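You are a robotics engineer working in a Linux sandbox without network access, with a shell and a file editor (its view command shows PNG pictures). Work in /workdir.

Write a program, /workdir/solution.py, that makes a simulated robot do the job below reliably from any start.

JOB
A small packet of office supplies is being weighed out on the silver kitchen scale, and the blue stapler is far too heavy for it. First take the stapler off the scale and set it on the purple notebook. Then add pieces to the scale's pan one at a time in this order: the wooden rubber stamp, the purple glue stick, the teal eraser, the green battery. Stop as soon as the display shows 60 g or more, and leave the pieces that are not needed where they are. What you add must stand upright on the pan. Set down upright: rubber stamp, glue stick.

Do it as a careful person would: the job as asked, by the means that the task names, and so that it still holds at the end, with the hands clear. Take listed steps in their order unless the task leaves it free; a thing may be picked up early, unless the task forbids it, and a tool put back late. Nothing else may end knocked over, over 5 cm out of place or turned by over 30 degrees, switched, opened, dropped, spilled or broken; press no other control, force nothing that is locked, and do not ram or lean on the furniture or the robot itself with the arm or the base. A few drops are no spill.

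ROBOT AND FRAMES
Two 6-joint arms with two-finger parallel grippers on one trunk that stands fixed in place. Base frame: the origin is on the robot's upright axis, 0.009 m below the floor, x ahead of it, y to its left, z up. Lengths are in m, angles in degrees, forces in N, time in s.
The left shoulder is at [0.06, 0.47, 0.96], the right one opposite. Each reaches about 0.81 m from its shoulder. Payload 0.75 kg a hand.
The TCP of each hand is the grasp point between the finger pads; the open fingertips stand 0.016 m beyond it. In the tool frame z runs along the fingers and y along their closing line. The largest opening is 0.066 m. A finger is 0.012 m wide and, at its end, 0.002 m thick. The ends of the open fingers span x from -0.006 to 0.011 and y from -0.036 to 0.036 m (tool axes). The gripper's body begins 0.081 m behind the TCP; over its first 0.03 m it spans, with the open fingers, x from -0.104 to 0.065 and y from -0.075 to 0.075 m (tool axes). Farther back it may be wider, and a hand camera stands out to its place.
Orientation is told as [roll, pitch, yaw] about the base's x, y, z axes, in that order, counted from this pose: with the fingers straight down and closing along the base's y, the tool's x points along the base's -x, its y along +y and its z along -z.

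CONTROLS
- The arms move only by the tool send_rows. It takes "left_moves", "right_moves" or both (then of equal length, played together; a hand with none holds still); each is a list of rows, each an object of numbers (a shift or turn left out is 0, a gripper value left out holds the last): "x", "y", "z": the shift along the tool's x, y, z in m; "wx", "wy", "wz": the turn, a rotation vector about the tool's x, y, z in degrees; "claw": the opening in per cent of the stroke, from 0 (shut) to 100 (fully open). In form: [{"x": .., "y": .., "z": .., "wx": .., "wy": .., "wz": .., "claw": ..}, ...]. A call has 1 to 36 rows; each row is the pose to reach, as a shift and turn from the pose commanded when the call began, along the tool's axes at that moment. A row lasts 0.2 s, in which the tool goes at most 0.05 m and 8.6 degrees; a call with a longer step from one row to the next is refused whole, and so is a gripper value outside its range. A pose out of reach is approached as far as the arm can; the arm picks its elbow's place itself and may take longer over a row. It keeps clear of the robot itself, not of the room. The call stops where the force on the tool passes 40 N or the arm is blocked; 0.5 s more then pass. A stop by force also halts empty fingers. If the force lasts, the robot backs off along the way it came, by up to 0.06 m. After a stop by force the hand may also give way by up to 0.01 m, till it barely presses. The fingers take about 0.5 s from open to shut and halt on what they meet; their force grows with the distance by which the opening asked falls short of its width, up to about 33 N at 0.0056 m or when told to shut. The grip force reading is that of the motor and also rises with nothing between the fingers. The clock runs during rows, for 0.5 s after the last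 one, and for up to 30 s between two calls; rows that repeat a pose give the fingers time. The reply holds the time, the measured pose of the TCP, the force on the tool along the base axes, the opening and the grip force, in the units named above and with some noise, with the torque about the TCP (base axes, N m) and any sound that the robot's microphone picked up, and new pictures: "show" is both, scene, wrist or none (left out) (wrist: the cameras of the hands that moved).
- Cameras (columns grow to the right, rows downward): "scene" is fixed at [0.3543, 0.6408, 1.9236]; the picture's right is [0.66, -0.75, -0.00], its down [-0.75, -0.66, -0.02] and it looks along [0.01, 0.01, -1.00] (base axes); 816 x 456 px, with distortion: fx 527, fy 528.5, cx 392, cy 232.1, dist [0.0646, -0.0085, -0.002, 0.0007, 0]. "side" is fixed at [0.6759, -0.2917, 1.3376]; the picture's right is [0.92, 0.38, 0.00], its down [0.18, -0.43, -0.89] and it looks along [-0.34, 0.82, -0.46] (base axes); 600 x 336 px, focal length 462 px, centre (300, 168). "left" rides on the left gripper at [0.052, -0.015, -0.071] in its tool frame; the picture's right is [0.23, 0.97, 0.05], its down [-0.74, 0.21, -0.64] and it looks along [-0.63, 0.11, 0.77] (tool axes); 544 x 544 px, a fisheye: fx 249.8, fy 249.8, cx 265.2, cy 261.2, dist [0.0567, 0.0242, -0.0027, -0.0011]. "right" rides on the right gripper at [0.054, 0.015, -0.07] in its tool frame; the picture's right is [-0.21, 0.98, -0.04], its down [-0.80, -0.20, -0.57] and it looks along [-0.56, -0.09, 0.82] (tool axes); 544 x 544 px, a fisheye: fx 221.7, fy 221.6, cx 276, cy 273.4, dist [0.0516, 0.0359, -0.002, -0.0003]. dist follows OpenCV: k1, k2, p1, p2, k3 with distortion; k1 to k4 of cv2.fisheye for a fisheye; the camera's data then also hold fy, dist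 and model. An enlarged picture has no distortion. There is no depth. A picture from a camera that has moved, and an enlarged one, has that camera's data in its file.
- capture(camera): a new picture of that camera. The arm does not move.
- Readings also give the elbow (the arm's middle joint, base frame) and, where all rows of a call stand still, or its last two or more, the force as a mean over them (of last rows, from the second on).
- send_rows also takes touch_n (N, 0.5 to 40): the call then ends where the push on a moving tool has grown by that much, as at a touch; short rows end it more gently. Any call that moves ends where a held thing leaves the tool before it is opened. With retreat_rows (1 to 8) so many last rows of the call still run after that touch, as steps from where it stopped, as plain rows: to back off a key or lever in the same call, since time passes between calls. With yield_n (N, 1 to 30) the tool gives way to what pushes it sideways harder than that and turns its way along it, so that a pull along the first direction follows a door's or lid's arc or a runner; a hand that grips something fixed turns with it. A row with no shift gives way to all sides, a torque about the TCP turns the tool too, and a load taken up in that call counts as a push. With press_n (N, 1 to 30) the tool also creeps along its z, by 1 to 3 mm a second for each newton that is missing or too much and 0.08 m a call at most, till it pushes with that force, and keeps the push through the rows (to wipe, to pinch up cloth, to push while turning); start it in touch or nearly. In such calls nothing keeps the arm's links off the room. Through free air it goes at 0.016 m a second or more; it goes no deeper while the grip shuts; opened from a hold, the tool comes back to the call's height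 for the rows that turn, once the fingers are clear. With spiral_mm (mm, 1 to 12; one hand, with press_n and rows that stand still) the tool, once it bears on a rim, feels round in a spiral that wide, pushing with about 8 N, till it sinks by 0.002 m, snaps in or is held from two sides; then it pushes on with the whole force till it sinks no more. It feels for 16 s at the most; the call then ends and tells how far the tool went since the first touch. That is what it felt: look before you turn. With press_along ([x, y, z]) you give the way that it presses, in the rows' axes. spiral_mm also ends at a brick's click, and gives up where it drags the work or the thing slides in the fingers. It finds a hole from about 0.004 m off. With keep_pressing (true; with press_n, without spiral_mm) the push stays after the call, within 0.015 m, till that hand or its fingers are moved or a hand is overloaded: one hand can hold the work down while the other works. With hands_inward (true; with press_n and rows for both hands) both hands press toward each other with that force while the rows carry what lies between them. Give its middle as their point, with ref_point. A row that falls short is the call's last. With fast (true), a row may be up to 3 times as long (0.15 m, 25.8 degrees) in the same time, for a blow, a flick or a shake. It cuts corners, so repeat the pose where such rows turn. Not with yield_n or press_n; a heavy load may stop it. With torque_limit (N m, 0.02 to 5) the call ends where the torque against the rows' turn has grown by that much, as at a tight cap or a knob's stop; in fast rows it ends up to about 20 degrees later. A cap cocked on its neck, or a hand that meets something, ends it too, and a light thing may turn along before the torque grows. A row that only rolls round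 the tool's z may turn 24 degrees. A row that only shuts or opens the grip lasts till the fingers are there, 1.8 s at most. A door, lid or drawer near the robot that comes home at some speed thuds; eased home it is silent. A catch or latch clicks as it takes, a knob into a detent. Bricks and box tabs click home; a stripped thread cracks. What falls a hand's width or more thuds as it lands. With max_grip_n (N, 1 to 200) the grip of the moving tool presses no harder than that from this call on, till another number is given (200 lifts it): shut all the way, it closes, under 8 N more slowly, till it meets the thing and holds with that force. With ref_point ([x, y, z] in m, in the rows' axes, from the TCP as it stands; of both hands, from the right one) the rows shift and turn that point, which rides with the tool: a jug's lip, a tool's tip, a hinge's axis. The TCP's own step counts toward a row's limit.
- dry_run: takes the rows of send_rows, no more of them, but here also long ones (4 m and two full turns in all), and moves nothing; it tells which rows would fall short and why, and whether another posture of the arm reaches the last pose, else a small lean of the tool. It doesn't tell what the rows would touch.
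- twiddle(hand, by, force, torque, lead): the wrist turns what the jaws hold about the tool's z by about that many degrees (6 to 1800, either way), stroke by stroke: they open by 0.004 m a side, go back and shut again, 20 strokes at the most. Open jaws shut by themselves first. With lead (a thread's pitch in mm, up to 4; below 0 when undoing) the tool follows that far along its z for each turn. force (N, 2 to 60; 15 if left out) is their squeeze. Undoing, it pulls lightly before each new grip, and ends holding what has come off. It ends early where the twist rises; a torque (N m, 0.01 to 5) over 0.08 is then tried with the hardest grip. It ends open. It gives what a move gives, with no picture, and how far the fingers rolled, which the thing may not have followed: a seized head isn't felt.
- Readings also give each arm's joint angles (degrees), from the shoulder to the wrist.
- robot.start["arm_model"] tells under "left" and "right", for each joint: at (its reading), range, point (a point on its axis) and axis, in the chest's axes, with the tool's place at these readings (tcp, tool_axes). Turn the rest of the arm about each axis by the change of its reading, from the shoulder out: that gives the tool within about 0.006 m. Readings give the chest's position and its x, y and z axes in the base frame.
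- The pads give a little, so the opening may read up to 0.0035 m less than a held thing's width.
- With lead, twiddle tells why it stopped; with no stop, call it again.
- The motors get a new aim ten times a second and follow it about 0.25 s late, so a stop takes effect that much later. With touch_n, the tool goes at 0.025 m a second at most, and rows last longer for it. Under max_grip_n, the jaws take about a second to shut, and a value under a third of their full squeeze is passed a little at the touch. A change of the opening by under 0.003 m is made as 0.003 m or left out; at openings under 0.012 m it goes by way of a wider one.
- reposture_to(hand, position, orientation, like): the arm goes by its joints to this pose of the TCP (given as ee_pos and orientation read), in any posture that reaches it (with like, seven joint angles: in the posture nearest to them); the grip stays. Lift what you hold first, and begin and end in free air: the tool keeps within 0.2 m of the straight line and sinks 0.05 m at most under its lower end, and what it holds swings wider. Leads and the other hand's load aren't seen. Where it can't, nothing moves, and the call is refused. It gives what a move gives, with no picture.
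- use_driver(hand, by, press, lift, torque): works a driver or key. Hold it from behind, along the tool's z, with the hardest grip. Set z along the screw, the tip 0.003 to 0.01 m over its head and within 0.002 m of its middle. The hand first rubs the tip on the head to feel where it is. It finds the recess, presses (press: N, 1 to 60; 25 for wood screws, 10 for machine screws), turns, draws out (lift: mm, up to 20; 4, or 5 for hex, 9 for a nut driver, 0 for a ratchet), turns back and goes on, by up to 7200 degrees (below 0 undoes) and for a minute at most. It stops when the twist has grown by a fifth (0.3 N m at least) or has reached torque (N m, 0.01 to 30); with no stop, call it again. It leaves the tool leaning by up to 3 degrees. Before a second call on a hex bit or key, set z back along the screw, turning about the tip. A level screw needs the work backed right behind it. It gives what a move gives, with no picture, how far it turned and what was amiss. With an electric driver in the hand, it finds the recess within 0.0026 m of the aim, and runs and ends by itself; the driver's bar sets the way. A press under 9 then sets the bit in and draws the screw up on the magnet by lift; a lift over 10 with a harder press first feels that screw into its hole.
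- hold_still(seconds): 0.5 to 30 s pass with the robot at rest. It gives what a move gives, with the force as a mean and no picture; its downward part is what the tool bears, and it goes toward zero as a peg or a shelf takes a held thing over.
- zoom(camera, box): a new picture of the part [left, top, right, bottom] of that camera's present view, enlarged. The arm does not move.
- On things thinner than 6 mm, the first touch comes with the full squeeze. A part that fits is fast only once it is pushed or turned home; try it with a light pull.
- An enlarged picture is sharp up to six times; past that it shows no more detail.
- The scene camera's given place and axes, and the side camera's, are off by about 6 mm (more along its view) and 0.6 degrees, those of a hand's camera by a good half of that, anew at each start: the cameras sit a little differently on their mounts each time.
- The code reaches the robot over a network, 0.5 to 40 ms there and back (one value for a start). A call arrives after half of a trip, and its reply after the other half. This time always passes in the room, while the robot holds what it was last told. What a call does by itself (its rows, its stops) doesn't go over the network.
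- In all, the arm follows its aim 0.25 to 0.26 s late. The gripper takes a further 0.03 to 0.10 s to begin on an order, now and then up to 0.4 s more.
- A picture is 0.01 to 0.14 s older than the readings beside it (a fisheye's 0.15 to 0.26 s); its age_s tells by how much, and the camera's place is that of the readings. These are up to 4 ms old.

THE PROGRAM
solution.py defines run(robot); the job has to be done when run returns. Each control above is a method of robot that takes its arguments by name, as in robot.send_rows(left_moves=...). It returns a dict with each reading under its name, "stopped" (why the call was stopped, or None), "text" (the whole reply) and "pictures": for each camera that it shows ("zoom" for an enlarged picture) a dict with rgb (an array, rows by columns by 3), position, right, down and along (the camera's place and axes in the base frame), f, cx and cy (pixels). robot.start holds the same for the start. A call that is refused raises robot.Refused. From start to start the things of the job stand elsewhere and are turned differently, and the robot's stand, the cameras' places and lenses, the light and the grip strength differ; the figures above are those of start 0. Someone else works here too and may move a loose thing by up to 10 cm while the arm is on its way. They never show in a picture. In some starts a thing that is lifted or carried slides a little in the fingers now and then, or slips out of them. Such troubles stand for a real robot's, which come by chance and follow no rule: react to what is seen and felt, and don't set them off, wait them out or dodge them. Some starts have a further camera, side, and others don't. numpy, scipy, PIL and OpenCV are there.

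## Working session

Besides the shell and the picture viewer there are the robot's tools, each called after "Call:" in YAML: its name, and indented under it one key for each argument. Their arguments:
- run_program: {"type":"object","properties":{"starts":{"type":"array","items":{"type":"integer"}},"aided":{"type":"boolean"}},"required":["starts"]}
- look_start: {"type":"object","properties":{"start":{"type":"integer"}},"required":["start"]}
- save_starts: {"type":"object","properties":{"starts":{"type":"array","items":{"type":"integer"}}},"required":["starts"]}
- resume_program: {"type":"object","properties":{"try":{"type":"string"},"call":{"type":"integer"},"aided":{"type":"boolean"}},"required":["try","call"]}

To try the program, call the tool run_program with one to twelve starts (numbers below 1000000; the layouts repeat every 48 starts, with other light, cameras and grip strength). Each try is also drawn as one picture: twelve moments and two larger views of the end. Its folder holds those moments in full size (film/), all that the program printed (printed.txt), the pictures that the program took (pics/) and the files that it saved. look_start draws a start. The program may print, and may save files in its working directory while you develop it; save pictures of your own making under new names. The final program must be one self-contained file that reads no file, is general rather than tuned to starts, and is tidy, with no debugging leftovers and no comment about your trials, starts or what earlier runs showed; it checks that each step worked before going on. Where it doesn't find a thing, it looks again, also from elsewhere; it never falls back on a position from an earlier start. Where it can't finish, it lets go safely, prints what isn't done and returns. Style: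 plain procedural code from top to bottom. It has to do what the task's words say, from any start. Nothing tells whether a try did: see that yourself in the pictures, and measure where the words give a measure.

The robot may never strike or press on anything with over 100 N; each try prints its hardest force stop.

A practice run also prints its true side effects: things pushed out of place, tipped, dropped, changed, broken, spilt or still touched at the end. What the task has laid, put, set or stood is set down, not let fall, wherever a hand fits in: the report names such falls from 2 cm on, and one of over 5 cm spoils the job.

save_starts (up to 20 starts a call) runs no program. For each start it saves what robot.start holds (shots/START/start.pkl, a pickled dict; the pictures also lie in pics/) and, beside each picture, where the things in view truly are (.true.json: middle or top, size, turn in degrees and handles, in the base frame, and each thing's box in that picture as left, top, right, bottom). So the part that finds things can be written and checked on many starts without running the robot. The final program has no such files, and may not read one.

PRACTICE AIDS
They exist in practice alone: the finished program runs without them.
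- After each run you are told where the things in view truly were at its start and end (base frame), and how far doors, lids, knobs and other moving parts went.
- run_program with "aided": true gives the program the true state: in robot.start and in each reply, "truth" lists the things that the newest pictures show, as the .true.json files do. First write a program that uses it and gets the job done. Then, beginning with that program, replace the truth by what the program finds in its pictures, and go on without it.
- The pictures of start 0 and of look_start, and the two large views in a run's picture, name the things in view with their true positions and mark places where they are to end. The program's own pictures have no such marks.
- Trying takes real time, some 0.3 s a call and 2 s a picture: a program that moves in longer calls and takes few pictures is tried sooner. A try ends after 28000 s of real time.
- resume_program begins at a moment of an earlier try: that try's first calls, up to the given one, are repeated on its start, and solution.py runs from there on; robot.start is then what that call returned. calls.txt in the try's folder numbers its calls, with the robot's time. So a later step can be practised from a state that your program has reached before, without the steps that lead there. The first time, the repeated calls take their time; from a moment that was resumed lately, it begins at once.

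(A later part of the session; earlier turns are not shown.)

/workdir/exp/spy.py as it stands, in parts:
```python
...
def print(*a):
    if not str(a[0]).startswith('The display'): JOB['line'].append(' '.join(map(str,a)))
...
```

View /workdir/tmp/a.png

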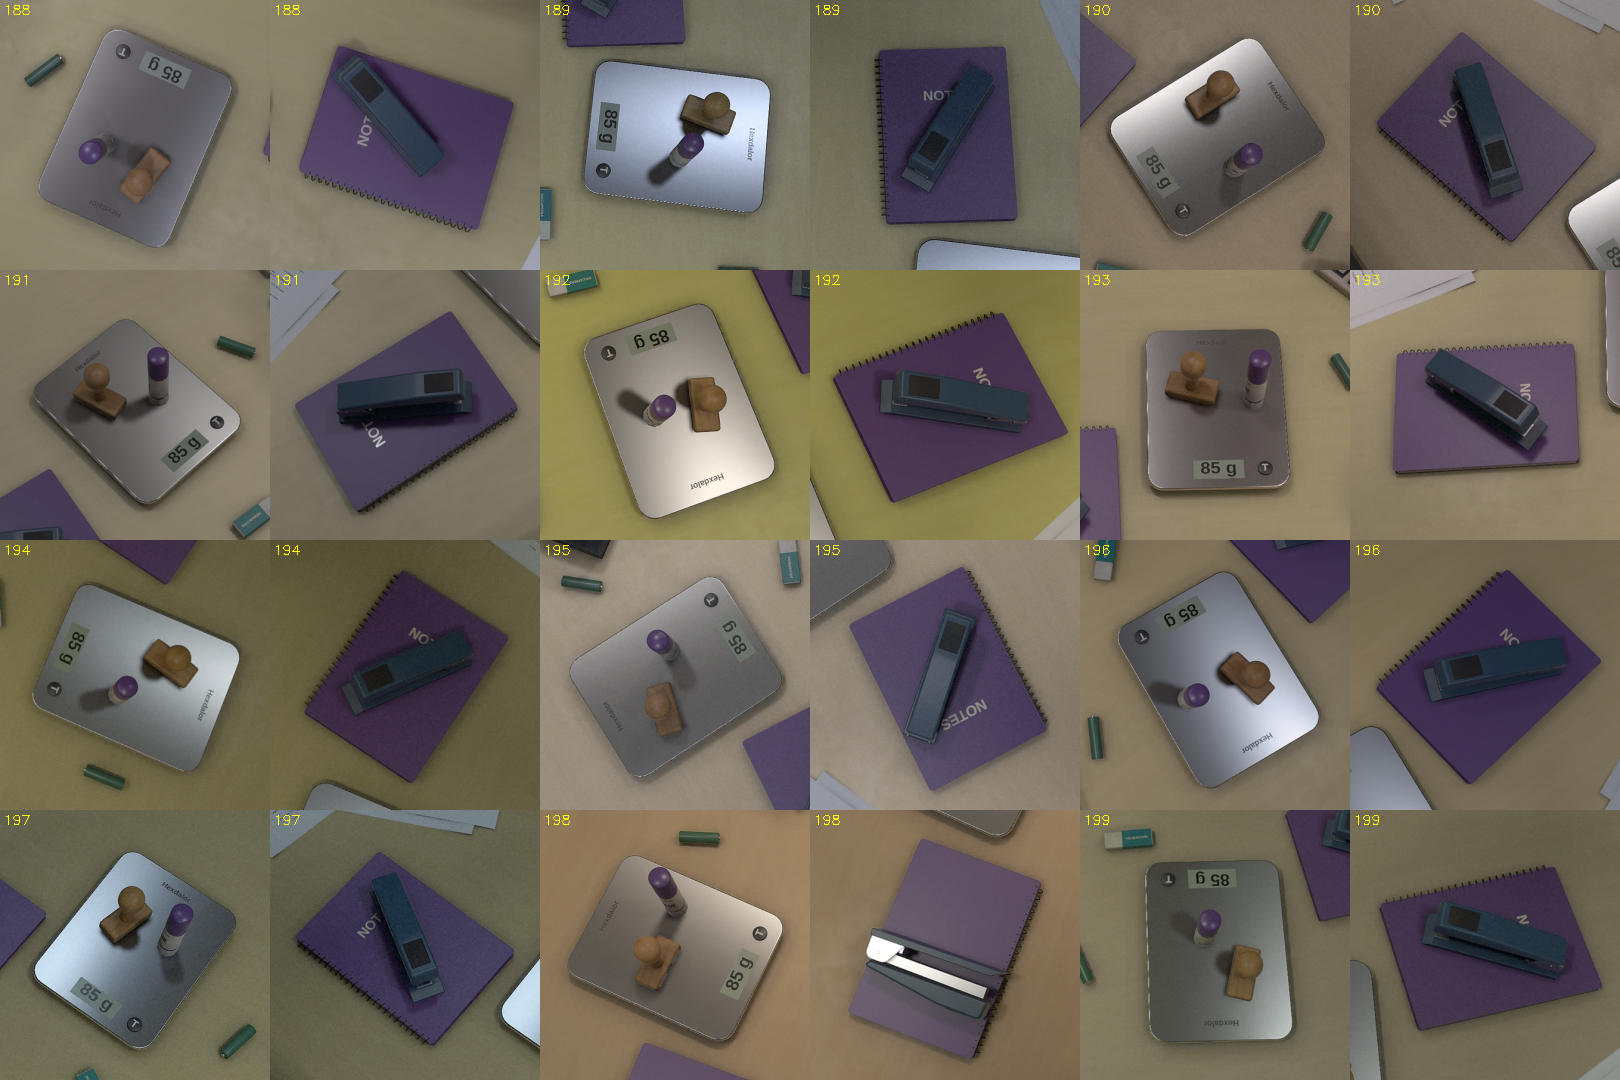

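View /workdir/tmp/b.png

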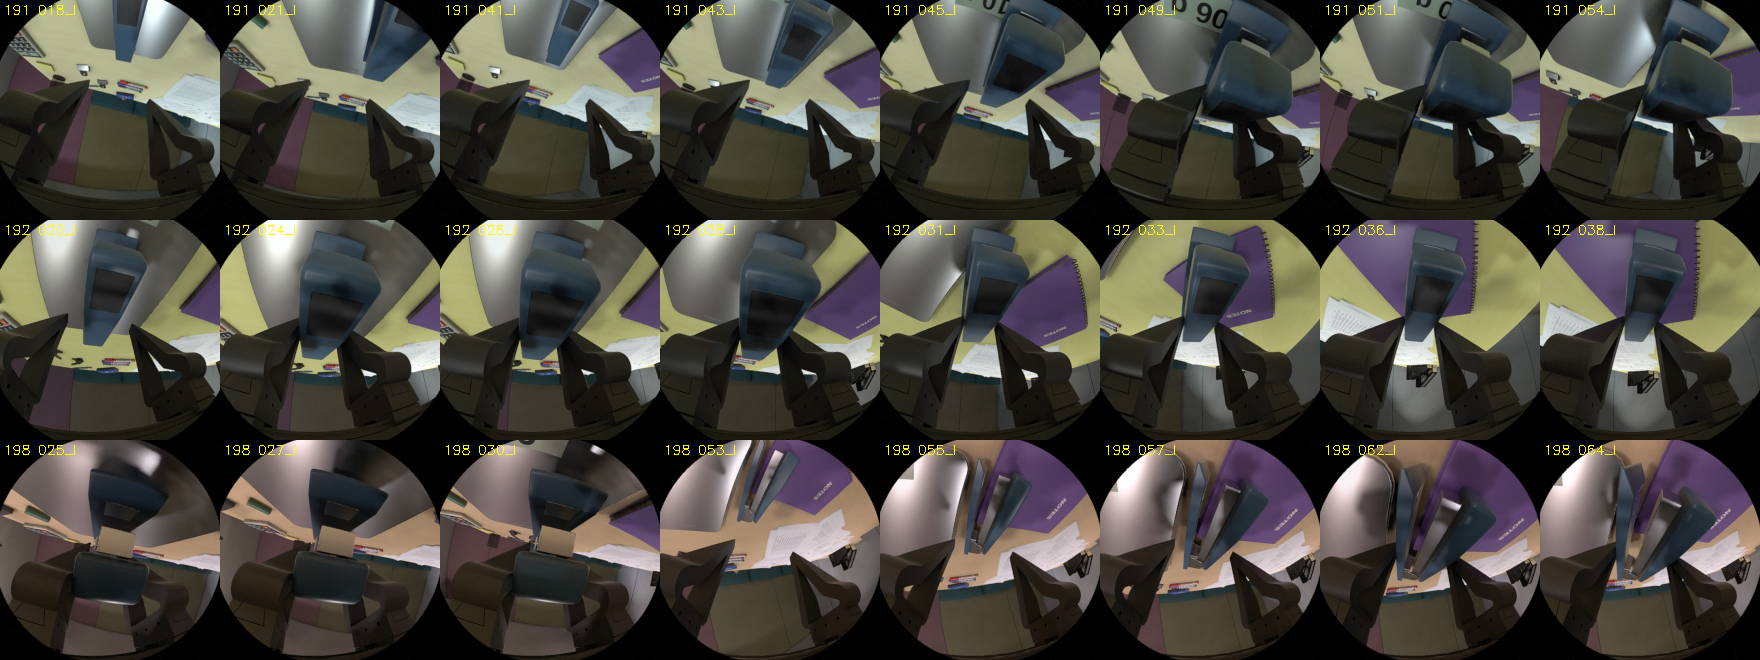

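```bash
cd /workdir && wc -l solution.py && python3 -c "import ast;ast.parse(open('solution.py').read());print('parses')" && grep -nE "open\(|pickle|truth|imwrite|imread|np\.load|np\.save" solution.py; ls; ls -d */ | head -30; find . -name 'solution.py' -newer src -o -name 'solution.py' | sort | tail -15
```

```text
1419 solution.py
parses
an1.py
an2.py
an3.py
an4.py
an5.py
an6.py
an7.py
an8.py
dev.py
ed.py
exp
masks.py
mk.sh
pics
runs
sheet.py
shots
show.py
solution.py
src
start0
tmp
trace.py
exp/
pics/
runs/
shots/
src/
start0/
tmp/
./runs/028_start186/solution.py
./runs/028_start187/solution.py
./runs/029_start188/solution.py
./runs/029_start189/solution.py
./runs/029_start190/solution.py
./runs/029_start191/solution.py
./runs/029_start192/solution.py
./runs/029_start193/solution.py
./runs/029_start194/solution.py
./runs/029_start195/solution.py
./runs/029_start196/solution.py
./runs/029_start197/solution.py
./runs/029_start198/solution.py
./runs/029_start199/solution.py
./solution.py
```

```bash
cd /workdir && for i in $(seq 188 199); do cmp -s solution.py runs/029_start$i/solution.py && echo -n "$i same: " || echo -n "$i DIFFERENT: "; tail -n 1 runs/029_start$i/printed.txt; echo; done
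```

```text
188 same: Done.

189 same: Done.

190 same: Done.

191 same: Done.

192 same: Done.

193 same: Done.

194 same: Done.

195 same: Done.

196 same: Done.

197 same: Done.

198 same: Done.

199 same: Done.
```

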